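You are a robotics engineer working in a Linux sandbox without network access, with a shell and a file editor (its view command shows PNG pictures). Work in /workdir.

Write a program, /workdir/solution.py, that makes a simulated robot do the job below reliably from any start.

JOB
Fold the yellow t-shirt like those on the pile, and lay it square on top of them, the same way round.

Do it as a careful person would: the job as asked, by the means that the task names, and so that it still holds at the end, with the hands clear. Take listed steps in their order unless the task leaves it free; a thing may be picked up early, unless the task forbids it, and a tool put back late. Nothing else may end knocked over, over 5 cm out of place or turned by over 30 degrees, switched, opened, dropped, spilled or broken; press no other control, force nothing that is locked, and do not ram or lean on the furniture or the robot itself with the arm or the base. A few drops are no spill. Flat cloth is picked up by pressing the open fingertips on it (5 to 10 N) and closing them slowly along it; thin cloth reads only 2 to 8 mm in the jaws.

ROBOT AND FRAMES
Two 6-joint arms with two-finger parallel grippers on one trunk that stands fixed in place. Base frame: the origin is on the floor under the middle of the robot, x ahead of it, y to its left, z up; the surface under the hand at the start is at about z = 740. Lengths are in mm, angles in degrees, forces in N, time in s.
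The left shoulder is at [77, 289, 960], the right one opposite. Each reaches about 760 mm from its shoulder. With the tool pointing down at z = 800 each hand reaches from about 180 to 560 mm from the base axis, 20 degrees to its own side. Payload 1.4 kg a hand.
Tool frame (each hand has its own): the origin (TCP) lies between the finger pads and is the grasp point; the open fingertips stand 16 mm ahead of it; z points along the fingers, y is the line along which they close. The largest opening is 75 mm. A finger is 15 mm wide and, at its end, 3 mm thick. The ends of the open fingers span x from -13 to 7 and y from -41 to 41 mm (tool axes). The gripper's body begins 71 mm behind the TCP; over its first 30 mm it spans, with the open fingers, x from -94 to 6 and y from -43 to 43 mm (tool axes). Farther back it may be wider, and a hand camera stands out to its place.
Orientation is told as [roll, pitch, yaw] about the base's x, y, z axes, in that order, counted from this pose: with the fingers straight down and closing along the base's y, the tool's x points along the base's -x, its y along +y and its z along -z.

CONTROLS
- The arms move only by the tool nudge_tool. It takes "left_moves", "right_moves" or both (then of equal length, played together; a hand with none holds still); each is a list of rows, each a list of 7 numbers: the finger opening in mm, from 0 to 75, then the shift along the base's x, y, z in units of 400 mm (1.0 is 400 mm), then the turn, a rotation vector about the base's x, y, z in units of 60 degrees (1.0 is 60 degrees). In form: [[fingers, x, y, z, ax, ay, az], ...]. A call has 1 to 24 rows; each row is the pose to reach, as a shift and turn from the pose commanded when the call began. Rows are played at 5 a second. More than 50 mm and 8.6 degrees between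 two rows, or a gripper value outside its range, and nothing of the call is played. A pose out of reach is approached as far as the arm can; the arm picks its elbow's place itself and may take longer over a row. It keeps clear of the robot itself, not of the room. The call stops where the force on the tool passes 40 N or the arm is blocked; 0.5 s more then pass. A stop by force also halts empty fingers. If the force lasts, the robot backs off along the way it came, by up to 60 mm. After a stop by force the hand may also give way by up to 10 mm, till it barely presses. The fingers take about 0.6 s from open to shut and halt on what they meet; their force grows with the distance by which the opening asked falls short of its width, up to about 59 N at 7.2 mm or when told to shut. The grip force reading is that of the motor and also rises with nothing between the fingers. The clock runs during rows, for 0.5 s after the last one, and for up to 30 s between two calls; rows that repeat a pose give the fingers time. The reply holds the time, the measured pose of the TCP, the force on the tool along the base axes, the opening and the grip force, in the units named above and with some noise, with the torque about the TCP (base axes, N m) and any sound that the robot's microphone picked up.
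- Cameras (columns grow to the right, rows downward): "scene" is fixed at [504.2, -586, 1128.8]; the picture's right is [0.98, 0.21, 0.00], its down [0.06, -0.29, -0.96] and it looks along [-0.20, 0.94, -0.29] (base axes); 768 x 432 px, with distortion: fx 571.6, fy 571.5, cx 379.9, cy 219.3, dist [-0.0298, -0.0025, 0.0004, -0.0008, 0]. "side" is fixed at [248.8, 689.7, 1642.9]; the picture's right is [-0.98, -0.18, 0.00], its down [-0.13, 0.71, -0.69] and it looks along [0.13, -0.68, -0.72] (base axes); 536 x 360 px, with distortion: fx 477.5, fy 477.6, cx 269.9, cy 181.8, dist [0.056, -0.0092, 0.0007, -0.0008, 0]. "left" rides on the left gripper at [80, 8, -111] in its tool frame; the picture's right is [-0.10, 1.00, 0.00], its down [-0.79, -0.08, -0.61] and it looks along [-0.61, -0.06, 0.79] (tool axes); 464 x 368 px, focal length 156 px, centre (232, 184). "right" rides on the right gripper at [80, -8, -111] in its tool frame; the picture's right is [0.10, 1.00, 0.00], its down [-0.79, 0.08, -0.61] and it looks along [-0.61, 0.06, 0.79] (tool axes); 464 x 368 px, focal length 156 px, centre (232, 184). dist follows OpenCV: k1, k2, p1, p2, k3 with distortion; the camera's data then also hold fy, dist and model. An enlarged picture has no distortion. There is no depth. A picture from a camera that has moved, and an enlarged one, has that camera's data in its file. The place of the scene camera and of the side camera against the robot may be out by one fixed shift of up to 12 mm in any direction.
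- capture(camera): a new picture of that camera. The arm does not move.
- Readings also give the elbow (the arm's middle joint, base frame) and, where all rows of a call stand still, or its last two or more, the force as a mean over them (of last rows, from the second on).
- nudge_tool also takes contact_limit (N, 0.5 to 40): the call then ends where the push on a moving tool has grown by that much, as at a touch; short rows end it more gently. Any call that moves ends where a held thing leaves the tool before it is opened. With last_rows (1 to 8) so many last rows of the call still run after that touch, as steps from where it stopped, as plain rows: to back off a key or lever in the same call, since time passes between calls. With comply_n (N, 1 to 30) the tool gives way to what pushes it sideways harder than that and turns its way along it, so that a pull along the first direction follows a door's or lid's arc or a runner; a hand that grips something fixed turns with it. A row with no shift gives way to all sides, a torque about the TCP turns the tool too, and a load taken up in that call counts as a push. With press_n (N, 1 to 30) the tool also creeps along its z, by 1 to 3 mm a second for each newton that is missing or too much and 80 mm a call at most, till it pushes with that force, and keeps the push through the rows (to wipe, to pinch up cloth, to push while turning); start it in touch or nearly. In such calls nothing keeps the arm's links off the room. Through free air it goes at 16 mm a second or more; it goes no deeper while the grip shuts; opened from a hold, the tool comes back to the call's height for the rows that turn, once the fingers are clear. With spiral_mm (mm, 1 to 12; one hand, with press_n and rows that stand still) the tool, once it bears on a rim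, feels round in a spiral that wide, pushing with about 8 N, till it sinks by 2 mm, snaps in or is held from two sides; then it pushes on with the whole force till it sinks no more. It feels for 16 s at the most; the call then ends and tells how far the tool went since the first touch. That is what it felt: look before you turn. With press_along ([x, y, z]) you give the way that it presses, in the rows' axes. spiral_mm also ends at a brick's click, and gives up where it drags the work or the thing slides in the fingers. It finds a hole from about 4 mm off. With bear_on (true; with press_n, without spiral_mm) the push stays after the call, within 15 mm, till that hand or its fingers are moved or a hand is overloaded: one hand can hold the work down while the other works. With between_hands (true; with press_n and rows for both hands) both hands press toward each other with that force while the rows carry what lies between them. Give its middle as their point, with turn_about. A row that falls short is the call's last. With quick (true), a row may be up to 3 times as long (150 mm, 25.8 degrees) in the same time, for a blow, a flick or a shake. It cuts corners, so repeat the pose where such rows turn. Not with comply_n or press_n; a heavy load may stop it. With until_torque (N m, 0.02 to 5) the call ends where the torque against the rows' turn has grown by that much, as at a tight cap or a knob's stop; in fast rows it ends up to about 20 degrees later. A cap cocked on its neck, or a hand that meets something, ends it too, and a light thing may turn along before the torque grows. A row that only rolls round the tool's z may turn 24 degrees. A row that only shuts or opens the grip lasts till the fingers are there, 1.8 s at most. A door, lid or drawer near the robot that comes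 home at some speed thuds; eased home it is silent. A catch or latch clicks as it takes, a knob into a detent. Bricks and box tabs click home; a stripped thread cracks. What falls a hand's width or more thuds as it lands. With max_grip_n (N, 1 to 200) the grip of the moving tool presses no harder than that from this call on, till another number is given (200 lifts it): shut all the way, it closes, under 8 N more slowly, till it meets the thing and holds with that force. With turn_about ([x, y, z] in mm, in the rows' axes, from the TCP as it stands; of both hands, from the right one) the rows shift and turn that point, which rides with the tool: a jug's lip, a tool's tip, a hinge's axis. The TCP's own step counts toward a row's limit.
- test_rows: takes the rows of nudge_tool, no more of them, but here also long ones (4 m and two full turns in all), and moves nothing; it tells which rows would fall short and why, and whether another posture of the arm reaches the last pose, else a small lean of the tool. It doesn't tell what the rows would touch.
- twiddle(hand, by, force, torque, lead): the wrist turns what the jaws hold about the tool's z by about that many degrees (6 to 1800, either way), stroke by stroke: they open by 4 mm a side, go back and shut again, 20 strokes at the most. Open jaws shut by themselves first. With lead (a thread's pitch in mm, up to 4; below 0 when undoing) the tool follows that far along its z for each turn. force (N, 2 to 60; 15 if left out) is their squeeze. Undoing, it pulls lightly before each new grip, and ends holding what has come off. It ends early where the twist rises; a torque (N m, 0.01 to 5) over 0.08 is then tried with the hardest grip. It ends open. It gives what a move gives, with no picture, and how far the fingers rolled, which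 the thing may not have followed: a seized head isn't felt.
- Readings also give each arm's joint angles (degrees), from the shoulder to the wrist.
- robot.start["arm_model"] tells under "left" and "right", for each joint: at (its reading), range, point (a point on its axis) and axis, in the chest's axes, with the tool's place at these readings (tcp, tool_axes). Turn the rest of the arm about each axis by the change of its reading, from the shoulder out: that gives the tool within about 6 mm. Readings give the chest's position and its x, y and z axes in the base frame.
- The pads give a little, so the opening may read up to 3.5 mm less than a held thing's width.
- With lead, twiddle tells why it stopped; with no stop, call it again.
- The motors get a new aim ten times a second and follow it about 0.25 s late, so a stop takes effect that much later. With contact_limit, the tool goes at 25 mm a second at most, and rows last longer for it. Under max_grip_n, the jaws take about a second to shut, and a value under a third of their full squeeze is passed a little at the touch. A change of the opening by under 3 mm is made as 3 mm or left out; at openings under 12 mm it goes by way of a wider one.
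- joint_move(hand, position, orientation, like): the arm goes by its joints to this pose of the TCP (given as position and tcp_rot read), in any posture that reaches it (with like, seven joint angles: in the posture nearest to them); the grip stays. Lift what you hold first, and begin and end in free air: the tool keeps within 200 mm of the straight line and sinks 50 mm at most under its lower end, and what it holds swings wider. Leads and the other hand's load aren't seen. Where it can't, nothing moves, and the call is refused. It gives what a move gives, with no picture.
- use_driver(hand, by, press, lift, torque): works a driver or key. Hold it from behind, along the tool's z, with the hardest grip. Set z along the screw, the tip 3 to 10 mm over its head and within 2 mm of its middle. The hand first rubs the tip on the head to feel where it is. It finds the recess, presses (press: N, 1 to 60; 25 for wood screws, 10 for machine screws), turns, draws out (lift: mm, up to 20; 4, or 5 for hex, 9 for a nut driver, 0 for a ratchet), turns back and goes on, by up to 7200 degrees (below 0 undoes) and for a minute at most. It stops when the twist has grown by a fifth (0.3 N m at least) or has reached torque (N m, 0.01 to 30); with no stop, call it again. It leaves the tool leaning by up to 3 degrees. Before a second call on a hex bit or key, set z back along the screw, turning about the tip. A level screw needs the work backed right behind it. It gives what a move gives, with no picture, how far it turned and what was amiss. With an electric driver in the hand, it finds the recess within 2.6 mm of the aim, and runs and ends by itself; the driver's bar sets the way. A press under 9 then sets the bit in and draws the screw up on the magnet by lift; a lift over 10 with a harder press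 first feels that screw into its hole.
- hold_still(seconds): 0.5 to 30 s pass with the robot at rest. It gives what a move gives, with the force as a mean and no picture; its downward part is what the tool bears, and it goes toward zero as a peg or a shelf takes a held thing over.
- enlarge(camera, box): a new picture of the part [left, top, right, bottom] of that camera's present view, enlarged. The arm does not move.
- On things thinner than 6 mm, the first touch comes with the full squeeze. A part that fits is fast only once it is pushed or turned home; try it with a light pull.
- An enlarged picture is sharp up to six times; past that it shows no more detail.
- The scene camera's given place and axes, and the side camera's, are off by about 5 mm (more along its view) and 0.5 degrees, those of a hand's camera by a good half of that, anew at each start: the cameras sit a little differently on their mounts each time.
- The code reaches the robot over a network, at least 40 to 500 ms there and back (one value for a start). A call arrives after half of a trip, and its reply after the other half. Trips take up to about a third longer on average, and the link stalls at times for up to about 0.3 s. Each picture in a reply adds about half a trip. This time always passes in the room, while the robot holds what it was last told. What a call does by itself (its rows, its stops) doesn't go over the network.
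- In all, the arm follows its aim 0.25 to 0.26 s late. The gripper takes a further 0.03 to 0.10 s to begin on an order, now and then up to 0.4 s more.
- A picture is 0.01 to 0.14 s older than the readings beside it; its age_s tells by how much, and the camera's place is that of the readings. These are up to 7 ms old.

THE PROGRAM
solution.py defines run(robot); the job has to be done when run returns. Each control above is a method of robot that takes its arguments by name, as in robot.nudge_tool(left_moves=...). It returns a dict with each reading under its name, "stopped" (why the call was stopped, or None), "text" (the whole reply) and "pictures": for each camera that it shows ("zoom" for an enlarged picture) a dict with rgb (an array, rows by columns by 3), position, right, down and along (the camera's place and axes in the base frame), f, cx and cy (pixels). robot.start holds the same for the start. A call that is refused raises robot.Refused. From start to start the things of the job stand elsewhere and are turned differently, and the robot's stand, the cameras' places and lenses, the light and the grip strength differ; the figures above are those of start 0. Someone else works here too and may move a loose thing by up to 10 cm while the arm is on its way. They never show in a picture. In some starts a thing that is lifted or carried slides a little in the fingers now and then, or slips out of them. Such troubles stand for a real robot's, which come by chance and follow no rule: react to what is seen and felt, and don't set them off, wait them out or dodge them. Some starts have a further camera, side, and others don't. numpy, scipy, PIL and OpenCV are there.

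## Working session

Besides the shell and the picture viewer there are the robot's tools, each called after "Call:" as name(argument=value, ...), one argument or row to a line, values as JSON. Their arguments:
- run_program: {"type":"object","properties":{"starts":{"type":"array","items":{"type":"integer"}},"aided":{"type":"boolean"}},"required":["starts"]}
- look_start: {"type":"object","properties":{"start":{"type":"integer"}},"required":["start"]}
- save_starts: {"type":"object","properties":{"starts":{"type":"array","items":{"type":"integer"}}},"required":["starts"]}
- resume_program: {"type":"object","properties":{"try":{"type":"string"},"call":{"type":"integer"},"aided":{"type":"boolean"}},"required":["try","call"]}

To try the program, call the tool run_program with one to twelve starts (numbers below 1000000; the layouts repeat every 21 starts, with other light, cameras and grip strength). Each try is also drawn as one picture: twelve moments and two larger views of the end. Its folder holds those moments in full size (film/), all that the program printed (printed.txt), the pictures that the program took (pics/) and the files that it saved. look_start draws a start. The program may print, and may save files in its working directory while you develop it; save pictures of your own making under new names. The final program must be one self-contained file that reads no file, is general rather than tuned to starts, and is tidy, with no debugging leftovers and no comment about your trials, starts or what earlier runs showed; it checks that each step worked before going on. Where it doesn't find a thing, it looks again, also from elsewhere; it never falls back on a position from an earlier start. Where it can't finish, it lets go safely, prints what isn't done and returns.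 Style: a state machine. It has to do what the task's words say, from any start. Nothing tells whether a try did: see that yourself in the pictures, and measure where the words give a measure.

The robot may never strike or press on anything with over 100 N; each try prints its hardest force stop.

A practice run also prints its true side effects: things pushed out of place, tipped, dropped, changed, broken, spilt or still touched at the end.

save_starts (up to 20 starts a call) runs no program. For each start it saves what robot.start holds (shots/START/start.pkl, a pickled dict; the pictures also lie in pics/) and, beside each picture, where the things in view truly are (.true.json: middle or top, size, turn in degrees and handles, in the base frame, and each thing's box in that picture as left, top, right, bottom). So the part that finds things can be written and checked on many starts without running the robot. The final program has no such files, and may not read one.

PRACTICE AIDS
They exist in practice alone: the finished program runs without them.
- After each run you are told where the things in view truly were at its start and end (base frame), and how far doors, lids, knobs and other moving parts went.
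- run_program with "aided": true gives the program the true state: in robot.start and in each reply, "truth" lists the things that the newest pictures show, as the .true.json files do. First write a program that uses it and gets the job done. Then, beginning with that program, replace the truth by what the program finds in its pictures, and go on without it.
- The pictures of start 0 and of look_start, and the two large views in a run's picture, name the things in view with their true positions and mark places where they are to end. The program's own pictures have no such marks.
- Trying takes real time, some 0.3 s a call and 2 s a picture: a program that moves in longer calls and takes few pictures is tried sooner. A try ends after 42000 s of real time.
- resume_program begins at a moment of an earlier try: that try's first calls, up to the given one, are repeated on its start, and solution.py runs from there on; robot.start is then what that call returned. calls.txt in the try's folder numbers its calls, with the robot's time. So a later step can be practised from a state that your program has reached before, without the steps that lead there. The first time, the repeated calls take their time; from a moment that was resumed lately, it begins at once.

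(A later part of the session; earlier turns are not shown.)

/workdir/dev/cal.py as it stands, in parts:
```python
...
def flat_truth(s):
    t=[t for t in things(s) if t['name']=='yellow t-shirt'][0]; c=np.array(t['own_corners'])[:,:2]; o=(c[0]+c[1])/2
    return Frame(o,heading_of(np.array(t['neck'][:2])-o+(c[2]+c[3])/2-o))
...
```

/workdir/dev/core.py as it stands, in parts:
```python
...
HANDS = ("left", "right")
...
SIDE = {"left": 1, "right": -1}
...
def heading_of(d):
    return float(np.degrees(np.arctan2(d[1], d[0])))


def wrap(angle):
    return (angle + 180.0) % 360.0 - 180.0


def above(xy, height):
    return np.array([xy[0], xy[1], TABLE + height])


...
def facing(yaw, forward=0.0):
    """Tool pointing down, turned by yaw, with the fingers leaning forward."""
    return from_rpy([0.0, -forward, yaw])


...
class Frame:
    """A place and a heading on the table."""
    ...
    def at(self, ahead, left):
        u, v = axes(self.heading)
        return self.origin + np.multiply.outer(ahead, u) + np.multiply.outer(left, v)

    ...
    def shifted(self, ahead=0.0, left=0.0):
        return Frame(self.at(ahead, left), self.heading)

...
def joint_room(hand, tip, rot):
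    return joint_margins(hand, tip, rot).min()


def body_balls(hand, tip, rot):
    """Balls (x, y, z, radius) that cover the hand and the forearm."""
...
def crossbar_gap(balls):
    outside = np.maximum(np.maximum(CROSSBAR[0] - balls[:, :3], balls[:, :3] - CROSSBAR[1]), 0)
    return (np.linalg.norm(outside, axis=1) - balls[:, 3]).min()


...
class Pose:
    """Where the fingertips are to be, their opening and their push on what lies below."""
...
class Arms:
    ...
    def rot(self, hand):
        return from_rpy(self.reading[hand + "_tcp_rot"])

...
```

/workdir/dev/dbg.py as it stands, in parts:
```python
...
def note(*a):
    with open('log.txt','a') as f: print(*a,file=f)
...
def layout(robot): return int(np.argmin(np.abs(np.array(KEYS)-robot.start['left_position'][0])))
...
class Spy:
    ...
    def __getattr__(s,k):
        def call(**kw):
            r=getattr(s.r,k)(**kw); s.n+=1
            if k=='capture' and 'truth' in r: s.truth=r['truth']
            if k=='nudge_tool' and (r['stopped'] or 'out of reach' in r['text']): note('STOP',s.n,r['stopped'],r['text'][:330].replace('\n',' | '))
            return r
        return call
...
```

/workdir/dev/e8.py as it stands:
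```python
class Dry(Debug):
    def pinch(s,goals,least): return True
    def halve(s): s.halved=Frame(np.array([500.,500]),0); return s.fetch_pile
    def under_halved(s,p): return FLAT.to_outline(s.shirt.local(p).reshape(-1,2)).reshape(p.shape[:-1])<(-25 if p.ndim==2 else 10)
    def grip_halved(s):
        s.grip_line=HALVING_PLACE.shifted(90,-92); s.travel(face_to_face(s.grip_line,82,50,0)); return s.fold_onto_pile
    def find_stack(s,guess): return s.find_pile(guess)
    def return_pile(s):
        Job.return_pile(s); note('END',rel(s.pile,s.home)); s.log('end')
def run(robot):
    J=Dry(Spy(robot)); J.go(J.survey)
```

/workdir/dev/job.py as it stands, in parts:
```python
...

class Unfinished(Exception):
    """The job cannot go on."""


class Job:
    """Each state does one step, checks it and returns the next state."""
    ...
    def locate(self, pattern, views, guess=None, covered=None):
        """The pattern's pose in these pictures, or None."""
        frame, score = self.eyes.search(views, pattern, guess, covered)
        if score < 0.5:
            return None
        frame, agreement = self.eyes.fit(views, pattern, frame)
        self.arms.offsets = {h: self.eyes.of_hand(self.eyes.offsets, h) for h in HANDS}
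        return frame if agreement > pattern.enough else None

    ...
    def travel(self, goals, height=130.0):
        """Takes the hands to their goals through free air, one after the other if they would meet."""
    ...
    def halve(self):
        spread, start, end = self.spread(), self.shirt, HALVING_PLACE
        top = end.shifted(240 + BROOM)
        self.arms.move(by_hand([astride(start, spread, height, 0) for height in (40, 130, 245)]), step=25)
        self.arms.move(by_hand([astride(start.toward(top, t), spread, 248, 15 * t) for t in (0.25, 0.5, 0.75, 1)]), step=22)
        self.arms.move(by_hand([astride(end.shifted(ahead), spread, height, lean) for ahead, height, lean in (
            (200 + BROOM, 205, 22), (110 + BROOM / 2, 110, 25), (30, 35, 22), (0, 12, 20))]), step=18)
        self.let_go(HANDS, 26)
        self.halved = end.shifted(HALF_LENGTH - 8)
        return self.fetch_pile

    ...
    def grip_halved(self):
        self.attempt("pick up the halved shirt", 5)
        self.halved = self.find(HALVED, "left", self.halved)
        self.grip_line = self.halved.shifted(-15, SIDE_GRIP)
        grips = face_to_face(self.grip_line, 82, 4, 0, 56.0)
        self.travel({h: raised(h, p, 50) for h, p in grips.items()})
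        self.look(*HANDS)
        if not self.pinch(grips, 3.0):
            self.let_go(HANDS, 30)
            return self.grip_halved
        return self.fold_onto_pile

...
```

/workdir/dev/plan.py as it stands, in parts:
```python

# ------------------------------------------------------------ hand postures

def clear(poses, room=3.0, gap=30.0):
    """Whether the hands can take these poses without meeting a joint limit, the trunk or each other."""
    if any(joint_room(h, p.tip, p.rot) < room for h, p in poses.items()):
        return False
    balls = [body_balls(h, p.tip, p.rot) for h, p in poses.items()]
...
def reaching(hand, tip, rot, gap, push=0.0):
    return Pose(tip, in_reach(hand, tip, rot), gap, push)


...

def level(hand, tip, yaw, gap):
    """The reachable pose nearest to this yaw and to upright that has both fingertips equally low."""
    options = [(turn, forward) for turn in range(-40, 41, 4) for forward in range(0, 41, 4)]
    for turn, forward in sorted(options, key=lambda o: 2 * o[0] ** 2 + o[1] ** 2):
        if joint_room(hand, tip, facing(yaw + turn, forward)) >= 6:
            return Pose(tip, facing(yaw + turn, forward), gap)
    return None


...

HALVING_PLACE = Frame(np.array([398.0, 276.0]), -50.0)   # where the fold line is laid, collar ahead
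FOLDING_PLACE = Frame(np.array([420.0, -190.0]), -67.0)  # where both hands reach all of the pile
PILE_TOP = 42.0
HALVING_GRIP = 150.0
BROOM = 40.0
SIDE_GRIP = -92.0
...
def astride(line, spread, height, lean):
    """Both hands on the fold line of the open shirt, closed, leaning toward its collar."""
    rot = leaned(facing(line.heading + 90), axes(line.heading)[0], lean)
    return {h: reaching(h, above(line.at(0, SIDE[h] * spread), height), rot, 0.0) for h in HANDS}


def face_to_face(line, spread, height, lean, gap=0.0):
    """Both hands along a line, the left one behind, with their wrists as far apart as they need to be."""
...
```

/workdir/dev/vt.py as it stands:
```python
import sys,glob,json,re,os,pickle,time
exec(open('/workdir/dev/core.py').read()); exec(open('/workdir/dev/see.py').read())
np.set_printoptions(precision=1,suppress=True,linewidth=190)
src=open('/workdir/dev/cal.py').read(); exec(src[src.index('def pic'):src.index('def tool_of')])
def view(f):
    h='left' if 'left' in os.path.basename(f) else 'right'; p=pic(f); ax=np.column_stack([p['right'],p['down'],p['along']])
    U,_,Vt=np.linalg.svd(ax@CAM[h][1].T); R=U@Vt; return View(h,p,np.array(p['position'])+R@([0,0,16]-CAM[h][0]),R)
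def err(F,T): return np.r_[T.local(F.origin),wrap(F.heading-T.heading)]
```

```bash
cd /workdir; cat > /tmp/a.py <<'E'
exec(open('/workdir/dev/pt.py').read().split("STAGE=")[0])
for x,y,hd in ((398,276,-50),(420,280,-50),(420,280,-56),(435,280,-50),(435,280,-58),(420,290,-44)):
  for ln in (20,8):
    E=Frame(np.array([x,y],float),hd); out=[]
    for a,z,l in ((280,248,15),(30,35,ln),(0,12,ln),(0,60,ln)):
        p=astride(E.shifted(a),154,z,l); out+=[[round(np.degrees(np.arccos(-p[h].rot[2,2]))) for h in HANDS],round(crossbar_gap(body_balls('right',p['right'].tip,p['right'].rot)))]
    g=face_to_face(E.shifted(93,-92),82,4,0,56); print(x,y,hd,ln,*out,'| grip',[round(np.degrees(np.arccos(-g[h].rot[2,2]))) for h in HANDS],[round(np.degrees(np.arcsin(g[h].rot[2,1]))) for h in HANDS],[round(crossbar_gap(body_balls(h,g[h].tip,g[h].rot))) for h in HANDS])
E
python3 /tmp/a.py
```

```text
398 276 -50 20 [53, 25] 256 [20, 21] 6 [20, 21] -18 [20, 22] 13 | grip [18, 19] [0, -4] [70, 170]
398 276 -50 8 [53, 25] 256 [8, 12] 32 [8, 13] 4 [8, 14] 32 | grip [18, 19] [0, -4] [70, 170]
420 280 -50 20 [56, 28] 256 [20, 23] 21 [20, 23] 1 [20, 24] 15 | grip [16, 18] [0, -8] [94, 168]
420 280 -50 8 [56, 28] 256 [9, 13] 48 [8, 15] 23 [8, 17] 40 | grip [16, 18] [0, -8] [94, 168]
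420 280 -56 20 [56, 23] 256 [20, 21] 8 [20, 23] -13 [20, 24] 7 | grip [16, 17] [0, -4] [97, 171]
420 280 -56 8 [56, 23] 256 [11, 14] 31 [8, 15] 8 [9, 17] 30 | grip [16, 17] [0, -4] [97, 171]
435 280 -50 20 [60, 32] 264 [20, 24] 33 [20, 24] 13 [20, 26] 21 | grip [16, 20] [0, -12] [109, 178]
435 280 -50 8 [60, 32] 264 [11, 15] 58 [8, 17] 35 [9, 19] 46 | grip [16, 20] [0, -12] [109, 178]
435 280 -58 20 [60, 24] 253 [21, 22] 15 [20, 24] -3 [21, 25] 8 | grip [16, 18] [0, -6] [114, 177]
435 280 -58 8 [60, 24] 253 [14, 16] 37 [10, 17] 17 [12, 19] 32 | grip [16, 18] [0, -6] [114, 177]
420 290 -44 20 [57, 35] 254 [20, 25] 36 [20, 25] 14 [20, 26] 22 | grip [16, 21] [0, -14] [92, 165]
420 290 -44 8 [57, 35] 254 [8, 16] 61 [8, 17] 36 [8, 17] 50 | grip [16, 21] [0, -14] [92, 165]
```

```bash
cd /workdir; python3 - <<'E'
s=open('/workdir/dev/plan.py').read()
s=s.replace('''def level(hand, tip, yaw, gap):
    """The reachable pose nearest to this yaw and to upright that has both fingertips equally low."""
    options = [(turn, forward) for turn in range(-40, 41, 4) for forward in range(0, 41, 4)]
    for turn, forward in sorted(options, key=lambda o: 2 * o[0] ** 2 + o[1] ** 2):
        if joint_room(hand, tip, facing(yaw + turn, forward)) >= 6:
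            return Pose(tip, facing(yaw + turn, forward), gap)
    return None
''','''def level(hand, tip, yaw, gap, forward=0.0):
    """The reachable pose nearest to this yaw and lean that has both fingertips equally low."""
    options = [(turn, more) for turn in range(-48, 49, 4) for more in range(0, 45, 4)]
    for turn, more in sorted(options, key=lambda o: 2 * o[0] ** 2 + o[1] ** 2):
        if joint_room(hand, tip, facing(yaw + turn, forward + more)) >= 4:
            return Pose(tip, facing(yaw + turn, forward + more), gap)
    raise Unfinished("the cloth is out of reach")
''')
s=s.replace('# ------------------------------------------------------------ hand postures\n','''# ------------------------------------------------------------ hand postures

class Unfinished(Exception):
    """The job cannot go on."""

''')
s=s.replace('np.array([398.0, 276.0]), -50.0','np.array([420.0, 255.0]), -52.0').replace('np.array([420.0, -190.0])','np.array([420.0, -200.0])').replace('HALVING_GRIP = 150.0','HALVING_GRIP = 140.0').replace('BROOM = 40.0','BROOM = 20.0')
open('/workdir/dev/plan.py','w').write(s)
s=open('/workdir/dev/job.py').read()
s=s.replace('''class Unfinished(Exception):
    """The job cannot go on."""


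''','')
s=s.replace('(110 + BROOM / 2, 110, 25), (30, 35, 22), (0, 12, 20)','(110 + BROOM / 2, 110, 22), (30, 35, 14), (0, 12, 8)')
s=s.replace('''        grips = face_to_face(self.grip_line, 82, 4, 0, 56.0)
''','''        grips = {h: level(h, above(self.grip_line.at(-SIDE[h] * 82, 0), 4), self.halved.heading + yaw, 56.0, 18)
                 for h, yaw in zip(HANDS, (0, 180))}
''')
open('/workdir/dev/job.py','w').write(s)
E
python3 dev/fake.py 0 3 5 11 13 15;  python3 - <<'E'
exec(open('/workdir/dev/pt.py').read().split("STAGE=")[0]); exec(open('/workdir/dev/vt.py').read().split('\n',2)[2])
ypr=lambda p:(round(heading_of(p.rot[:2,1])-90),round(np.degrees(np.arccos(-p.rot[2,2]))))
L=HALVING_PLACE.shifted(93,-92); print([ypr(level(h,above(L.at(-SIDE[h]*82,0),4),L.heading+y,56,18)) for h,y in zip(HANDS,(0,180))])
for s in range(21):
    f=flat_truth(s).shifted(210); g=[ypr(level(h,above(f.at(0,SIDE[h]*140),2),f.heading+90,40)) for h in HANDS]
    print(s,[(round(wrap(a-f.heading-90)),b) for a,b in g],end=' ')
E
dev/mk.sh dev/core.py dev/see.py dev/plan.py dev/job.py dev/dbg.py dev/e8.py
```

```text
0 148 [ 4.  2. 19. 32.]; 3 155 [ 4.  2. 12. 32.]; 5 115 [ 4. -1. 24. 32.]; 11 129 [ 4.  2. 24. 32.]; 13 115 [ 4.  2. 24. 32.]; 15 135 [ 5.  2. 24. 32.]; [(-52, 18), (-240, 26)]
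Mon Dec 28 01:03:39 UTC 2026Traceback (most recent call last):
  File "<stdin>", line 5, in <module>
  File "<string>", line 9, in flat_truth
  File "<string>", line 5, in things
NameError: name 'glob' is not defined. Did you forget to import 'glob'?
```

```bash
cd /workdir; python3 - <<'E'
exec(open('/workdir/dev/vt.py').read()); exec(open('/workdir/dev/plan.py').read())
ypr=lambda p:(round(heading_of(p.rot[:2,1])-90),round(np.degrees(np.arccos(-p.rot[2,2]))))
for s in range(21):
    f=flat_truth(s).shifted(210); g=[ypr(level(h,above(f.at(0,SIDE[h]*140),2),f.heading+90,40)) for h in HANDS]
    print(s,[(round(wrap(a-f.heading-90)),b) for a,b in g],end=' ')
E
```

```text
0 [(0, 0), (0, 0)] 1 [(-12, 0), (0, 0)] 2 [(0, 0), (0, 0)] 3 [(0, 0), (0, 4)] 4 [(0, 0), (0, 0)] 5 [(0, 0), (0, 0)] 6 [(0, 0), (0, 0)] 7 [(0, 0), (0, 0)] 8 [(0, 0), (0, 16)] 9 [(-8, 0), (0, 0)] 10 [(-16, 0), (0, 0)] 11 [(0, 0), (-20, 36)] 12 [(0, 0), (0, 4)] 13 [(-4, 0), (0, 0)] 14 [(0, 0), (0, 0)] 15 [(-4, 0), (0, 0)] 16 [(0, 0), (0, 0)] 17 [(-4, 0), (-4, 12)] 18 [(0, 0), (0, 0)] 19 [(-8, 0), (0, 0)] 20 [(-20, 0), (0, 0)] 
```

Call:
run_program(
  starts=[4,6,8,11,12,16],
  aided=true,
)

```text
start 4: the program ran to its end; ended at 64 s after 31 calls; force stops 1, the hardest at 40 N; side effects: tee pile was pushed out of place; picture: runs/012_start4/film.png
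truly, at the start (base frame, mm): yellow t-shirt middle [501.0, 123.0, 742.0], its own corners (two of the hem, then the upper outer ends) [[299.0, 324.0, 742.0], [246.0, -5.0, 742.0], [575.0, -144.0, 743.0], [654.0, 354.0, 743.0]], the middle of its top edge [701.0, 91.0, 742.0], 100% lying open; folded yellow t-shirt middle [365.0, -300.0, 771.0], turned -57.0 degrees; folded yellow t-shirt middle [360.0, -301.0, 750.0], turned -59.0 degrees
truly, at the end (base frame, mm): yellow t-shirt middle [501.0, 123.0, 742.0], its own corners (two of the hem, then the upper outer ends) [[299.0, 324.0, 742.0], [246.0, -5.0, 742.0], [575.0, -144.0, 743.0], [654.0, 354.0, 743.0]], the middle of its top edge [701.0, 91.0, 742.0], 100% lying open; folded yellow t-shirt middle [420.0, -221.0, 750.0], turned -145.0 degrees; folded yellow t-shirt middle [427.0, -219.0, 771.0], turned -147.0 degrees

start 6: the program ran to its end; ended at 39 s after 18 calls; force stops 0; side effects: none; picture: runs/012_start6/film.png
truly, at the start (base frame, mm): yellow t-shirt middle [480.0, 128.0, 742.0], its own corners (two of the hem, then the upper outer ends) [[249.0, 295.0, 742.0], [248.0, -38.0, 742.0], [594.0, -125.0, 743.0], [595.0, 380.0, 743.0]], the middle of its top edge [683.0, 127.0, 742.0], 100% lying open; folded yellow t-shirt middle [318.0, -354.0, 771.0], turned -73.0 degrees; folded yellow t-shirt middle [316.0, -347.0, 750.0], turned -75.0 degrees
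truly, at the end (base frame, mm): yellow t-shirt middle [480.0, 128.0, 742.0], its own corners (two of the hem, then the upper outer ends) [[249.0, 295.0, 742.0], [248.0, -38.0, 742.0], [594.0, -125.0, 743.0], [595.0, 380.0, 743.0]], the middle of its top edge [683.0, 127.0, 742.0], 100% lying open; folded yellow t-shirt middle [318.0, -354.0, 771.0], turned -73.0 degrees; folded yellow t-shirt middle [316.0, -347.0, 750.0], turned -75.0 degrees

start 8: the program ran to its end; ended at 30 s after 14 calls; force stops 0; side effects: none; picture: runs/012_start8/film.png
truly, at the start (base frame, mm): yellow t-shirt middle [501.0, 146.0, 742.0], its own corners (two of the hem, then the upper outer ends) [[250.0, 281.0, 742.0], [293.0, -49.0, 742.0], [647.0, -90.0, 743.0], [582.0, 410.0, 743.0]], the middle of its top edge [702.0, 172.0, 742.0], 100% lying open; folded yellow t-shirt middle [453.0, -330.0, 771.0], turned -89.0 degrees; folded yellow t-shirt middle [451.0, -327.0, 750.0], turned -91.0 degrees
truly, at the end (base frame, mm): yellow t-shirt middle [500.0, 144.0, 742.0], its own corners (two of the hem, then the upper outer ends) [[250.0, 281.0, 742.0], [292.0, -49.0, 742.0], [643.0, -94.0, 742.0], [583.0, 408.0, 742.0]], the middle of its top edge [700.0, 167.0, 742.0], 100% lying open; folded yellow t-shirt middle [453.0, -330.0, 771.0], turned -89.0 degrees; folded yellow t-shirt middle [451.0, -327.0, 750.0], turned -91.0 degrees

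start 11: the program ran to its end; ended at 65 s after 27 calls; force stops 0; side effects: none; picture: runs/012_start11/film.png
truly, at the start (base frame, mm): yellow t-shirt middle [507.0, 160.0, 742.0], its own corners (two of the hem, then the upper outer ends) [[230.0, 227.0, 742.0], [355.0, -81.0, 742.0], [708.0, -31.0, 742.0], [518.0, 437.0, 742.0]], the middle of its top edge [695.0, 236.0, 742.0], 100% lying open; folded yellow t-shirt middle [539.0, -257.0, 771.0], turned -78.0 degrees; folded yellow t-shirt middle [538.0, -248.0, 750.0], turned -81.0 degrees
truly, at the end (base frame, mm): yellow t-shirt middle [507.0, 160.0, 742.0], its own corners (two of the hem, then the upper outer ends) [[230.0, 227.0, 742.0], [355.0, -81.0, 742.0], [708.0, -31.0, 742.0], [518.0, 437.0, 742.0]], the middle of its top edge [695.0, 236.0, 742.0], 100% lying open; folded yellow t-shirt middle [538.0, -248.0, 750.0], turned -81.0 degrees; folded yellow t-shirt middle [539.0, -257.0, 771.0], turned -78.0 degrees

start 12: the program ran to its end; ended at 45 s after 24 calls; force stops 0; side effects: none; picture: runs/012_start12/film.png
truly, at the start (base frame, mm): yellow t-shirt middle [485.0, 157.0, 742.0], its own corners (two of the hem, then the upper outer ends) [[276.0, 351.0, 742.0], [235.0, 20.0, 742.0], [568.0, -107.0, 743.0], [630.0, 393.0, 743.0]], the middle of its top edge [686.0, 132.0, 742.0], 100% lying open; folded yellow t-shirt middle [452.0, -314.0, 771.0], turned -116.0 degrees; folded yellow t-shirt middle [451.0, -305.0, 750.0], turned -118.0 degrees
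truly, at the end (base frame, mm): yellow t-shirt middle [485.0, 157.0, 742.0], its own corners (two of the hem, then the upper outer ends) [[276.0, 351.0, 742.0], [235.0, 20.0, 742.0], [568.0, -107.0, 743.0], [630.0, 393.0, 743.0]], the middle of its top edge [686.0, 132.0, 742.0], 100% lying open; folded yellow t-shirt middle [451.0, -305.0, 750.0], turned -118.0 degrees; folded yellow t-shirt middle [452.0, -314.0, 771.0], turned -116.0 degrees

start 16: the program ran to its end; ended at 89 s after 41 calls; force stops 0; side effects: none; picture: runs/012_start16/film.png
truly, at the start (base frame, mm): yellow t-shirt middle [471.0, 116.0, 742.0], its own corners (two of the hem, then the upper outer ends) [[214.0, 239.0, 742.0], [272.0, -88.0, 742.0], [628.0, -112.0, 743.0], [540.0, 384.0, 743.0]], the middle of its top edge [671.0, 151.0, 742.0], 100% lying open; folded yellow t-shirt middle [344.0, -319.0, 771.0], turned -120.0 degrees; folded yellow t-shirt middle [342.0, -310.0, 750.0], turned -122.0 degrees
truly, at the end (base frame, mm): yellow t-shirt middle [475.0, 103.0, 742.0], its own corners (two of the hem, then the upper outer ends) [[210.0, 205.0, 742.0], [296.0, -116.0, 742.0], [643.0, -114.0, 742.0], [525.0, 376.0, 743.0]], the middle of its top edge [671.0, 152.0, 742.0], 100% lying open; folded yellow t-shirt middle [346.0, -312.0, 771.0], turned -127.0 degrees; folded yellow t-shirt middle [343.0, -306.0, 750.0], turned -129.0 degrees
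```

```bash
cd /workdir; for s in 4 6 8 11 12 16; do echo "#### $s"; cut -c1-420 runs/012_start$s/log.txt; done
```

```text
#### 4
== survey
see shirt #3 (480 124 -9) 0.80 0.99 corners [-211.  169. -211. -164.  136. -249.  135.  255.] neck [223.   3.] top 748.0 [ 3.9  1.7  0.9 -0.6 -1.3  0.8]
== grip_shirt
see shirt #6 (482 129 -9) 0.51 0.99 moved (1 5 0) corners [-212.  164. -212. -169.  134. -255.  134.  249.] neck [222.  -3.] top 748.0 [ 3.8  1.7  1.3 -0.8 -1.5  1. ]
== halve
== fetch_pile
see pile #9 (369 -299 33) 0.90 1.00 moved (2 -3 -3) true (-9 3 -2) (-4 1 0)
- pressed #12 t=23.0 w40 | r [ 369. -299.  775.] e[-3.  1. -7.] F[-3.  0.  7.] g74.8
see pile #16 (411 -201 10) 0.87 0.96 moved (-9 -2 15) true (1 5 -2) (0 -5 0)
push 270/80/-40 0.0s
see pile #22 (398 -271 -24) 0.91 1.00 moved (-4 8 6) true (-6 2 0) (-1 -5 0)
push 180/30/-8 0.3s
see pile #28 (375 -265 -27) 0.89 1.00 moved (8 -5 5) true (-4 5 0) (-0 -5 0)
push 90/80/-32 0.1s
STOP 31 stopped in row 13 (right hand): the force on the tool passed its limit at 40 N (the readings are from after the stop); the commanded pose is now the measured one time: 63.6 | left_position: [323.8, 332.3, 997.1] | left_tcp_rot: [-1.6, -3.4, 1.2] | left_ft_force: [-0.5, 0.0, -0.2] | left_moment: [-0.01, -0.07, -0.01] | left_finger_gap: 74.8 | left_grip_force: 0.0 | left_joint angles: [-7.2, 5.2, 0.0, 94.7, 76.
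FAILED Halted('stopped in row 13 (right hand): the force on the tool passed its limit at 40 N (the readings are from after the stop); the commanded pose is now the measured one') ['go:899', 'fetch_pile:813', 'bring_pile:743', 'move:260', 'play:286']
#### 6
== survey
see shirt #3 (458 122 -0) 0.84 1.00 corners [-210.  172. -209. -161.  137. -246.  135.  259.] neck [225.   6.] top 748.0 [ 1.1 -1.4 -2.8 -2.1 -0.5 -2. ]
== grip_shirt
see shirt #6 None 0.44 [ 1.1 -1.4 -2.8 -2.1 -0.5 -2. ]
== survey
see shirt #9 (457 123 -0) 0.83 1.00 corners [-209.  171. -208. -162.  138. -247.  136.  258.] neck [226.   5.] top 748.0 [ 1.4 -1.3 -3.  -2.2 -0.4 -2.2]
== grip_shirt
see shirt #12 None 0.44 [ 1.4 -1.3 -3.  -2.2 -0.4 -2.2]
== survey
see shirt #15 (458 122 -0) 0.75 1.00 corners [-209.  172. -209. -161.  137. -247.  136.  258.] neck [225.   5.] top 748.0 [ 1.4 -1.3 -3.2 -2.1 -0.3 -2.2]
== survey
see shirt #18 (458 122 -0) 0.79 1.00 corners [-210.  171. -209. -162.  138. -247.  136.  258.] neck [225.   6.] top 748.0 [ 1.4 -1.3 -3.1 -2.1 -0.4 -2.1]
== survey
FAILED Unfinished('could not find the shirt and the pile') ['go:899', 'survey:756', 'attempt:658']
#### 8
== survey
see shirt #3 (478 135 7) 0.86 1.00 corners [-208.  174. -207. -159.  138. -245.  138.  260.] neck [227.   8.] top 748.0 [ 0.6 -0.8  4.9 -3.4  0.2  2.7]
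== grip_shirt
see shirt #6 None 0.42 [ 0.6 -0.8  4.9 -3.4  0.2  2.7]
== survey
see shirt #9 (479 134 7) 0.84 1.00 corners [-211.  173. -207. -160.  136. -246.  135.  260.] neck [223.   7.] top 748.0 [ 0.6 -0.7  5.  -3.5  0.2  2.8]
== grip_shirt
see shirt #13 None 0.42 [ 0.6 -0.7  5.  -3.5  0.2  2.8]
== survey
STOP 14 None time: 29.6 | left_position: [448.9, 253.6, 938.5] | left_tcp_rot: [-3.8, -3.1, 69.6] | left_ft_force: [-1.9, 0.9, -3.6] | left_moment: [-0.06, -0.06, 0.06] | left_finger_gap: 50.0 | left_grip_force: 0.2 | left_joint angles: [1.4, 25.5, 0.0, 82.4, 67.5, 91.6, 70.8] | left_elbow: [192.9, 296.9, 1197.8] | right_position: [430.9, -42.3, 867.5] | right_
FAILED Halted('a pose was out of reach') ['go:899', 'survey:760', 'travel:703', 'move:260', 'play:286']
#### 11
== survey
see shirt #3 (484 152 22) 0.83 1.00 corners [-207.  165. -208. -167.  138. -254.  139.  251.] neck [227.  -2.] top 748.0 [ 0.9  0.8 -0.1  2.9 -0.3  2.8]
== grip_shirt
see shirt #6 None 0.37 [ 0.9  0.8 -0.1  2.9 -0.3  2.8]
== survey
see shirt #10 (485 151 22) 0.84 0.99 corners [-207.  168. -209. -165.  137. -253.  139.  252.] neck [226.  -1.] top 748.0 [ 1.1  1.  -0.3  2.8 -0.2  2.6]
== grip_shirt
see shirt #13 None 0.37 [ 1.1  1.  -0.3  2.8 -0.2  2.6]
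== survey
see shirt #17 (485 154 22) 0.83 1.00 corners [-208.  165. -210. -167.  136. -256.  138.  250.] neck [225.  -4.] top 748.0 [ 1.1  0.9 -0.5  3.  -0.2  2.5]
== grip_shirt
see shirt #20 None 0.37 [ 1.1  0.9 -0.5  3.  -0.2  2.5]
== survey
see shirt #24 (484 153 23) 0.84 1.00 corners [-206.  166. -209. -166.  136. -256.  141.  249.] neck [227.  -5.] top 748.0 [ 1.2  1.  -0.6  2.9 -0.2  2.4]
== grip_shirt
see shirt #27 None 0.37 [ 1.2  1.  -0.6  2.9 -0.2  2.4]
== survey
FAILED Unfinished('could not find the shirt and the pile') ['go:899', 'survey:756', 'attempt:658']
#### 12
== survey
see shirt #3 (464 160 -7) 0.84 1.00 corners [-208.  168. -211. -166.  134. -254.  139.  250.] neck [224.  -3.] top 748.0 [-1.4  0.9 -0.6  0.2  1.6  0.2]
== grip_shirt
see shirt #6 None 0.45 [-1.4  0.9 -0.6  0.2  1.6  0.2]
== survey
see shirt #9 (464 163 -7) 0.83 1.00 corners [-209.  165. -211. -168.  135. -256.  138.  248.] neck [224.  -4.] top 748.0 [-1.4  0.9 -0.5  0.2  1.7  0.3]
== grip_shirt
see shirt #12 None 0.46 [-1.4  0.9 -0.5  0.2  1.7  0.3]
== survey
see shirt #15 (464 159 -7) 0.75 1.00 corners [-209.  169. -212. -164.  134. -252.  138.  252.] neck [223.  -1.] top 748.0 [-1.4  0.9 -0.6  0.3  1.8  0.2]
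== grip_shirt
see shirt #18 None 0.47 [-1.4  0.9 -0.6  0.3  1.8  0.2]
== survey
see shirt #21 (464 161 -7) 0.82 1.00 corners [-209.  167. -211. -167.  135. -254.  138.  250.] neck [224.  -2.] top 748.0 [-1.4  0.9 -0.5  0.3  1.8  0.3]
== grip_shirt
see shirt #24 None 0.46 [-1.4  0.9 -0.5  0.3  1.8  0.3]
== survey
FAILED Unfinished('could not find the shirt and the pile') ['go:899', 'survey:756', 'attempt:658']
#### 16
== survey
see shirt #3 (452 112 11) 0.83 1.00 corners [-209.  171. -215. -161.  129. -253.  139.  250.] neck [222.  -4.] top 748.0 [ 2.8 -1.1  0.1  0.4  1.1 -2.6]
== grip_shirt
see shirt #6 (450 117 11) 0.51 0.99 moved (-1 6 -0) corners [-208.  164. -213. -168.  132. -258.  139.  245.] neck [224.  -8.] top 748.0 [ 2.5 -1.1  0.9  0.2  1.1 -1.9]
== halve
== fetch_pile
see pile #9 (348 -314 -30) 0.90 1.00 moved (-6 -1 -2) true (-8 0 -2) (-1 -7 -0)
- pressed #12 t=25.1 w43 | r [ 348. -313.  775.] e[-3.  3. -7.] F[0. 0. 4.] g74.9
see pile #16 (404 -203 -62) 0.87 0.90 moved (-3 -15 5) true (3 -8 0)
== grip_halved
== fold_onto_pile
- opening #25 t=53.7 w50 | l [ 291. -144.  794.] e[-1.  2. -0.] F[ 2. -2.  2.] g0.0 | r [ 369. -299.  793.] e[-4.  3. -1.] F[ 4.  1. -1.] g0.0
== return_pile
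push 0/50/-8 0.0s
see pile #35 (428 -246 -66) 0.90 1.00 moved (-2 4 4) true (-0 -6 -2) (1 -8 0)
push 270/100/32 0.0s
see pile #41 (351 -308 -37) 0.87 0.99 moved (-1 1 -3) true (-8 -3 -2) (-2 -6 -0)
END (-1 6 -7)
- end #41 t=89.1 w73 | l [325. 330. 980.] e[-5.  0.  0.] F[ 5. -0.  1.] g74.9 | r [ 328. -307.  960.] e[-3.  2.  0.] F[6. 1. 2.] g74.9
```

```bash
cd /workdir; python3 -c "
import cv2,numpy as np,glob
a=cv2.imread('runs/012_start4/film.png')[600:]; b=cv2.imread('runs/012_start8/film.png')[600:]
cv2.imwrite('dev/t.png',np.vstack([a,b]))"; tail -5 runs/012_start4/calls.txt; cat runs/012_start8/printed.txt | head
```

```text
27 54.6 s nudge_tool
28 54.6 s capture
29 59.0 s nudge_tool
30 60.3 s nudge_tool
31 63.6 s nudge_tool
```

View /workdir/dev/t.png

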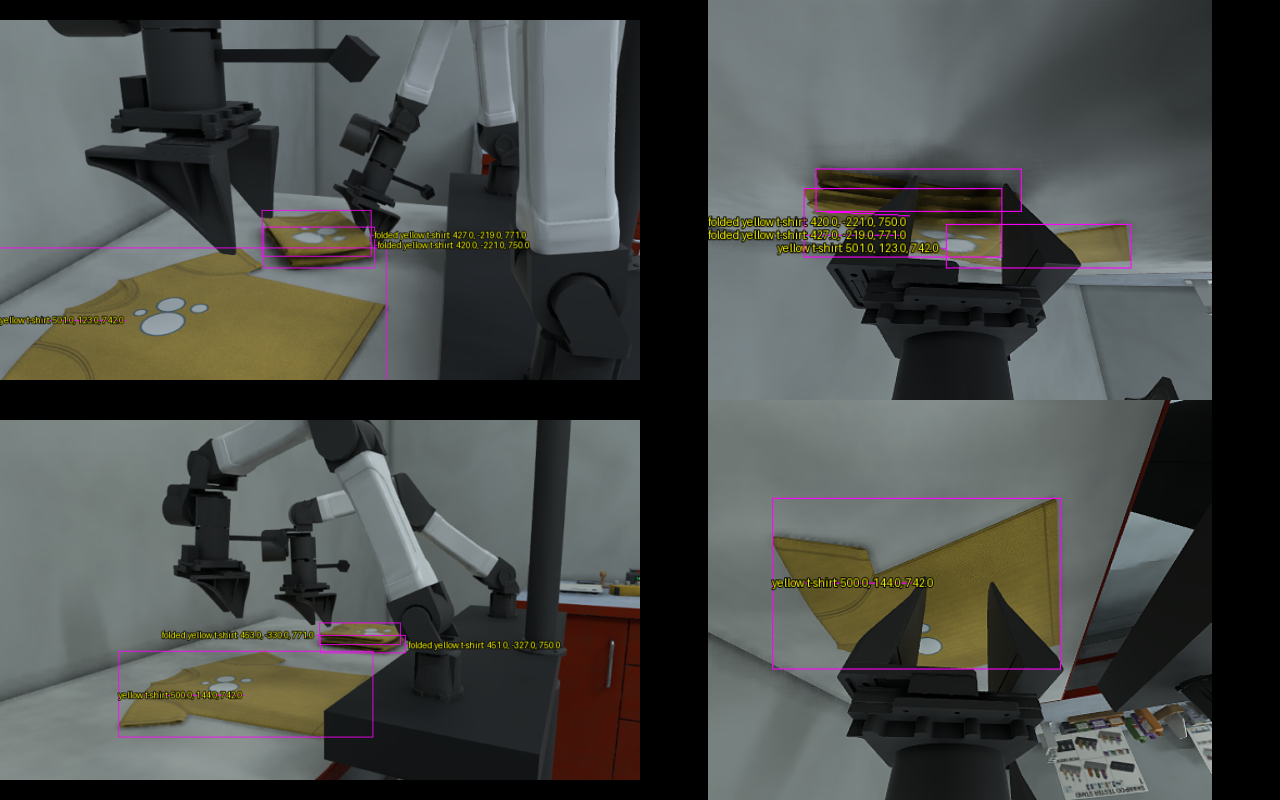

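```bash
cd /workdir; python3 - <<'E'
s=open('/workdir/dev/dbg.py').read()
s=s.replace('''note('STOP',s.n,r['stopped'],r['text'][:330].replace('\\n',' | '))''','''note('STOP',s.n,[l[:400] for l in r['text'].split('\\n') if not l.startswith(('left_','right_','chest','time','truth'))],*[(h,r[h+'_position'],r[h+'_ft_force'],r[h+'_joint angles']) for h in HANDS if h+'_moves' in kw],len(list(kw.values())[0]))''')
open('/workdir/dev/dbg.py','w').write(s)
s=open('/workdir/dev/job.py').read()
s=s.replace('if score < 0.5:','if score < 0.3:')
open('/workdir/dev/job.py','w').write(s)
s=open('/workdir/dev/e8.py').read()
s=s.replace('''    def halve(s): s.halved''','''    def halve(s):
        if layout(s.robot)==8: s.travel({h: reaching(h, above([420, 120 + SIDE[h] * 120], 290), facing(0, 12), 75.0) for h in HANDS})
        s.halved''')
open('/workdir/dev/e8.py','w').write(s)
E
dev/mk.sh dev/core.py dev/see.py dev/plan.py dev/job.py dev/dbg.py dev/e8.py
```

```text
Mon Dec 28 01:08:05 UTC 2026
```

Call:
run_program(
  starts=[4,6,8,11,12],
  aided=true,
)

```text
start 4: the program ran to its end; ended at 120 s after 56 calls; force stops 0; side effects: tee pile is still touched; picture: runs/013_start4/film.png
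truly, at the start (base frame, mm): yellow t-shirt middle [501.0, 123.0, 742.0], its own corners (two of the hem, then the upper outer ends) [[299.0, 324.0, 742.0], [246.0, -5.0, 742.0], [575.0, -144.0, 743.0], [654.0, 354.0, 743.0]], the middle of its top edge [701.0, 91.0, 742.0], 100% lying open; folded yellow t-shirt middle [365.0, -300.0, 771.0], turned -57.0 degrees; folded yellow t-shirt middle [360.0, -301.0, 750.0], turned -59.0 degrees
truly, at the end (base frame, mm): yellow t-shirt middle [440.0, 70.0, 742.0], its own corners (two of the hem, then the upper outer ends) [[258.0, 288.0, 742.0], [179.0, -35.0, 742.0], [484.0, -198.0, 741.0], [614.0, 284.0, 742.0]], the middle of its top edge [635.0, 18.0, 742.0], 100% lying open; folded yellow t-shirt middle [352.0, -307.0, 771.0], turned -60.0 degrees; folded yellow t-shirt middle [353.0, -311.0, 750.0], turned -60.0 degrees

start 6: the program ran to its end; ended at 158 s after 66 calls; force stops 0; side effects: none; picture: runs/013_start6/film.png
truly, at the start (base frame, mm): yellow t-shirt middle [480.0, 128.0, 742.0], its own corners (two of the hem, then the upper outer ends) [[249.0, 295.0, 742.0], [248.0, -38.0, 742.0], [594.0, -125.0, 743.0], [595.0, 380.0, 743.0]], the middle of its top edge [683.0, 127.0, 742.0], 100% lying open; folded yellow t-shirt middle [318.0, -354.0, 771.0], turned -73.0 degrees; folded yellow t-shirt middle [316.0, -347.0, 750.0], turned -75.0 degrees
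truly, at the end (base frame, mm): yellow t-shirt middle [481.0, 127.0, 742.0], its own corners (two of the hem, then the upper outer ends) [[249.0, 292.0, 742.0], [254.0, -41.0, 742.0], [594.0, -125.0, 742.0], [594.0, 378.0, 742.0]], the middle of its top edge [682.0, 126.0, 742.0], 100% lying open; folded yellow t-shirt middle [309.0, -343.0, 771.0], turned -80.0 degrees; folded yellow t-shirt middle [311.0, -338.0, 750.0], turned -78.0 degrees

start 8: the program ran to its end; ended at 31 s after 14 calls; force stops 0; side effects: none; picture: runs/013_start8/film.png
truly, at the start (base frame, mm): yellow t-shirt middle [501.0, 146.0, 742.0], its own corners (two of the hem, then the upper outer ends) [[250.0, 281.0, 742.0], [293.0, -49.0, 742.0], [647.0, -90.0, 743.0], [582.0, 410.0, 743.0]], the middle of its top edge [702.0, 172.0, 742.0], 100% lying open; folded yellow t-shirt middle [453.0, -330.0, 771.0], turned -89.0 degrees; folded yellow t-shirt middle [451.0, -327.0, 750.0], turned -91.0 degrees
truly, at the end (base frame, mm): yellow t-shirt middle [501.0, 145.0, 742.0], its own corners (two of the hem, then the upper outer ends) [[250.0, 281.0, 742.0], [293.0, -49.0, 742.0], [647.0, -90.0, 743.0], [582.0, 410.0, 742.0]], the middle of its top edge [702.0, 171.0, 742.0], 100% lying open; folded yellow t-shirt middle [453.0, -330.0, 771.0], turned -89.0 degrees; folded yellow t-shirt middle [451.0, -327.0, 750.0], turned -91.0 degrees

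start 11: the program ran to its end; ended at 61 s after 25 calls; force stops 1, the hardest at 50 N; side effects: tee pile was pushed out of place; picture: runs/013_start11/film.png
truly, at the start (base frame, mm): yellow t-shirt middle [507.0, 160.0, 742.0], its own corners (two of the hem, then the upper outer ends) [[230.0, 227.0, 742.0], [355.0, -81.0, 742.0], [708.0, -31.0, 742.0], [518.0, 437.0, 742.0]], the middle of its top edge [695.0, 236.0, 742.0], 100% lying open; folded yellow t-shirt middle [539.0, -257.0, 771.0], turned -78.0 degrees; folded yellow t-shirt middle [538.0, -248.0, 750.0], turned -81.0 degrees
truly, at the end (base frame, mm): yellow t-shirt middle [507.0, 160.0, 742.0], its own corners (two of the hem, then the upper outer ends) [[230.0, 227.0, 742.0], [355.0, -81.0, 742.0], [708.0, -31.0, 742.0], [518.0, 437.0, 742.0]], the middle of its top edge [695.0, 236.0, 742.0], 100% lying open; folded yellow t-shirt middle [418.0, -273.0, 771.0], turned -128.0 degrees; folded yellow t-shirt middle [419.0, -262.0, 750.0], turned -126.0 degrees

start 12: the program ran to its end; ended at 118 s after 53 calls; force stops 0; side effects: none; picture: runs/013_start12/film.png
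truly, at the start (base frame, mm): yellow t-shirt middle [485.0, 157.0, 742.0], its own corners (two of the hem, then the upper outer ends) [[276.0, 351.0, 742.0], [235.0, 20.0, 742.0], [568.0, -107.0, 743.0], [630.0, 393.0, 743.0]], the middle of its top edge [686.0, 132.0, 742.0], 100% lying open; folded yellow t-shirt middle [452.0, -314.0, 771.0], turned -116.0 degrees; folded yellow t-shirt middle [451.0, -305.0, 750.0], turned -118.0 degrees
truly, at the end (base frame, mm): yellow t-shirt middle [485.0, 157.0, 742.0], its own corners (two of the hem, then the upper outer ends) [[276.0, 351.0, 742.0], [235.0, 20.0, 742.0], [568.0, -107.0, 743.0], [630.0, 393.0, 743.0]], the middle of its top edge [686.0, 132.0, 742.0], 100% lying open; folded yellow t-shirt middle [447.0, -300.0, 771.0], turned -120.0 degrees; folded yellow t-shirt middle [442.0, -295.0, 750.0], turned -121.0 degrees
```

```bash
cd /workdir; for s in 4 6 8 11 12; do echo "#### $s"; grep -v "^==" runs/013_start$s/log.txt | sed 's/corners.*neck/neck/' | cut -c1-700; done
```

```text
#### 4
see shirt #3 (480 124 -9) 0.80 1.00 neck [223.   3.] top 748.0 [ 4.   1.7  1.  -0.7 -1.2  0.8]
see shirt #6 (482 129 -9) 0.49 1.00 moved (1 5 0) neck [222.  -3.] top 748.0 [ 3.8  1.6  1.4 -0.8 -1.5  1. ]
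see pile #9 (369 -298 33) 0.90 1.00 moved (2 -2 -3) true (-9 2 -2) (-4 1 0)
- pressed #12 t=23.3 w38 | r [ 369. -298.  774.] e[-2.  1. -8.] F[-1.  0.  4.] g74.7
see pile #16 (410 -203 10) 0.84 0.95 moved (-10 -4 15) true (1 4 -2) (1 -5 -0)
push 270/80/-40 0.0s
see pile #22 (397 -273 -23) 0.88 0.99 moved (-4 9 7) true (-5 2 0) (-0 -5 0)
push 90/70/-32 0.3s
see pile #28 (437 -230 -55) 0.88 0.97 moved (7 -10 0) true (-8 -8 1) (-2 -0 -0)
push 180/40/-16 0.0s
see pile #34 (414 -206 -65) 0.86 0.92 moved (9 -8 6) true (-4 -9 3) (-1 -1 -0)
- opening #43 t=91.2 w107 | l [ 303. -141.  794.] e[-1.  2.  0.] F[ 1. -0.  3.] g0.0 | r [ 375. -304.  793.] e[-5.  0. -1.] F[ 5.  1. -0.] g0.0
push 180/70/32 0.0s
see pile #53 (376 -152 -45) 0.86 0.89 moved (6 5 -12) true (-3 -4 1) (-1 1 -0)
push 270/160/80 0.0s
STOP 56 ["right hand out of reach, approached as far as the arm can: row 18 (row 18: the arm would meet the robot's body; short by 5.0 mm and 2.0 degrees)", "right joints allow a turn about the tool's z of: [230.0, 0.0]"] ('right', [272.1, -239.0, 769.3], [3.1, 4.2, -2.5], [35.2, 14.1, 0.0, 149.1, 17.8, 100.1, -89.1]) 19
FAILED Halted('a pose was out of reach') ['go:899', 'return_pile:914', 'return_pile:854', 'bring_pile:743', 'move:260', 'play:286']
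#### 6
see shirt #3 (458 122 -0) 0.84 1.00 neck [225.   6.] top 748.0 [ 1.1 -1.4 -2.8 -2.1 -0.5 -2. ]
see shirt #6 (459 123 0) 0.44 0.99 moved (1 1 1) neck [224.   2.] top 748.0 [ 1.  -1.3 -3.  -2.5 -0.6 -2.3]
see pile #9 (317 -354 17) 0.90 1.00 moved (-3 12 -3) true (1 7 -2) (1 -0 -0)
- pressed #12 t=28.9 w40 | r [ 317. -353.  777.] e[-3.  2. -5.] F[1. 0. 6.] g72.8
see pile #16 (415 -212 -14) 0.91 0.99 moved (4 -12 31) true (-0 3 -3) (2 1 0)
push 270/50/-24 0.1s
see pile #22 (395 -250 -37) 0.89 0.99 moved (-2 6 1) true (-6 3 -3) (-1 -0 0)
push 90/50/-24 0.1s
see pile #28 (434 -232 -59) 0.88 0.98 moved (13 -6 2) true (-11 -4 0) (-3 5 -1)
push 180/30/-8 0.0s
see pile #34 (421 -219 -63) 0.86 0.98 moved (13 -5 4) true (-7 -2 1) (-4 6 -1)
- opening #44 t=104.7 w134 | l [ 305. -156.  794.] e[-2. -0. -0.] F[-0.  1.  2.] g0.0 | r [ 386. -321.  793.] e[-4.  1. -1.] F[ 5.  1. -1.] g0.0
push 270/140/72 0.0s
see pile #54 (344 -336 3) 0.88 1.00 moved (-11 10 -6) true (4 2 2) (1 -0 -0)
push 180/40/16 0.0s
see pile #60 (307 -334 15) 0.87 1.00 moved (6 8 -4) true (2 1 0) (0 -1 -1)
push 270/20/0 0.0s
see pile #66 (309 -342 11) 0.87 1.00 moved (-1 12 -4) true (3 3 1) (0 -1 -1)
END (-5 14 -6)
- end #66 t=157.4 w77 | l [323. 331. 979.] e[-7.  1. -1.] F[4. 0. 1.] g75.0 | r [ 291. -348.  958.] e[-2.  2. -2.] F[-5.  2. -3.] g74.7
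#### 8
see shirt #3 (478 135 7) 0.86 1.00 neck [227.   8.] top 748.0 [ 0.6 -0.8  4.9 -3.4  0.2  2.7]
see shirt #6 None 0.42 0.87 [ 0.6 -0.8  4.9 -3.4  0.2  2.7]
see shirt #9 (479 135 7) 0.83 1.00 neck [226.   9.] top 748.0 [ 0.7 -0.6  5.1 -3.4  0.2  2.9]
see shirt #13 (485 142 8) 0.42 0.95 moved (7 6 1) neck [219.  -2.] top 748.0 [ 0.6 -0.5  5.  -3.5  0.2  2.7]
STOP 14 ['right hand out of reach, approached as far as the arm can: row 9 (row 9: joint 4 at its end (1 is at the shoulder); short by 10.0 mm and 5.0 degrees)', "left joints allow a turn about the tool's z of: [200.0, -40.0]", "right joints allow a turn about the tool's z of: [0.0, -80.0]"] ('left', [448.2, 254.7, 938.4], [-1.7, 0.6, -4.3], [1.2, 25.3, 0.0, 82.7, 67.4, 91.5, 70.9]) ('right', [430.4, -41.9, 868.6], [3.2, 1.1, -3.2], [36.2, 63.2, 0.0, 34.2, 87.2, 84.8, -35.9]) 23
FAILED Halted('a pose was out of reach') ['go:899', 'halve:907', 'travel:703', 'move:260', 'play:286']
#### 11
see shirt #3 (484 152 22) 0.83 1.00 neck [227.  -2.] top 748.0 [ 0.9  0.8 -0.1  2.9 -0.3  2.8]
see shirt #6 (489 154 23) 0.37 0.93 moved (5 1 1) neck [222.  -5.] top 748.0 [ 1.1  0.8 -0.1  2.8 -0.   2.6]
see pile #9 (543 -259 12) 0.87 1.00 moved (2 -4 -0) true (-2 12 -3) (-3 3 0)
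- pressed #12 t=29.7 w42 | r [ 542. -259.  775.] e[-4.  1. -7.] F[ 8.  2. 10.] g72.8
see pile #16 (446 -198 -3) 0.86 0.97 moved (20 16 32) true (1 -4 -1) (3 -5 1)
push 270/80/-40 0.1s
see pile #22 (421 -272 -38) 0.92 1.00 moved (4 4 4) true (-8 6 2) (-2 -3 0)
push 90/40/-16 0.0s
STOP 25 ["right joints allow a turn about the tool's z of: [10.0, -60.0]", 'stops so far: 1, the hardest at 50 N', 'stopped in row 9 (right hand): the force on the tool passed its limit at 50 N (the readings are from after the stop); the commanded pose is now the measured one'] ('right', [293.3, -343.6, 762.0], [-2.2, 1.9, 4.2], [-16.1, 8.2, 0.0, 157.7, -6.3, 70.3, -53.8]) 11
FAILED Halted('stopped in row 9 (right hand): the force on the tool passed its limit at 50 N (the readings are from after the stop); the commanded pose is now the measured one') ['go:899', 'fetch_pile:813', 'bring_pile:743', 'move:260', 'play:286']
#### 12
see shirt #3 (464 160 -7) 0.84 1.00 neck [224.  -2.] top 748.0 [-1.5  0.9 -0.4  0.2  1.7  0.3]
see shirt #6 (465 163 -6) 0.46 0.92 moved (1 2 0) neck [223.  -7.] top 748.0 [-1.7  0.8 -0.3 -0.   1.8  0.4]
see pile #9 (454 -315 -26) 0.92 1.00 moved (-3 0 2) true (-7 8 -2) (-2 -0 -0)
- pressed #12 t=23.8 w34 | r [ 453. -314.  776.] e[-2. -0. -6.] F[ 2. -1.  7.] g74.9
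see pile #16 (433 -210 -43) 0.89 1.00 moved (14 8 23) true (-7 -1 -3) (-0 -5 -1)
push 180/50/-24 0.0s
see pile #22 (395 -181 -56) 0.88 0.99 moved (8 -13 12) true (-5 -3 -2) (-3 -4 -0)
push 0/30/-8 0.0s
see pile #28 (413 -207 -58) 0.88 0.99 moved (2 2 5) true (-5 -2 -2) (-4 -4 0)
- opening #37 t=82.7 w82 | l [ 294. -154.  792.] e[-2.  4. -2.] F[-3.  8.  1.] g0.0 | r [ 383. -307.  791.] e[-6.  0. -3.] F[ 3.  0. -0.] g0.0
push 0/80/40 0.0s
see pile #47 (477 -256 -29) 0.89 0.99 moved (1 1 -10) true (-10 -1 -1) (-2 -3 -0)
push 270/60/0 0.0s
see pile #53 (450 -301 -31) 0.91 1.00 moved (-2 8 -2) true (-10 1 0) (-3 -1 1)
END (-10 11 -5)
- end #53 t=117.8 w54 | l [325. 331. 980.] e[-5.  1. -0.] F[5. 0. 1.] g74.9 | r [ 426. -308.  957.] e[-2. -0. -3.] F[10.  0.  3.] g74.9
```

```bash
cd /workdir; sed -n 743p runs/013_start11/solution.py; ls runs/013_start11/film; python3 -c "
import cv2,numpy as np,glob
a=cv2.imread('runs/013_start11/film.png')[400:]
cv2.imwrite('dev/t.png',a)"
```

```text
            self.arms.move({"right": path[1:-1]}, step=22, turn=6, hold=1)
00_0s.png
01_13s.png
02_13s.png
03_20s.png
04_26s.png
05_33s.png
06_33s.png
07_43s.png
08_49s.png
09_57s.png
10_57s.png
11_61s.png
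```

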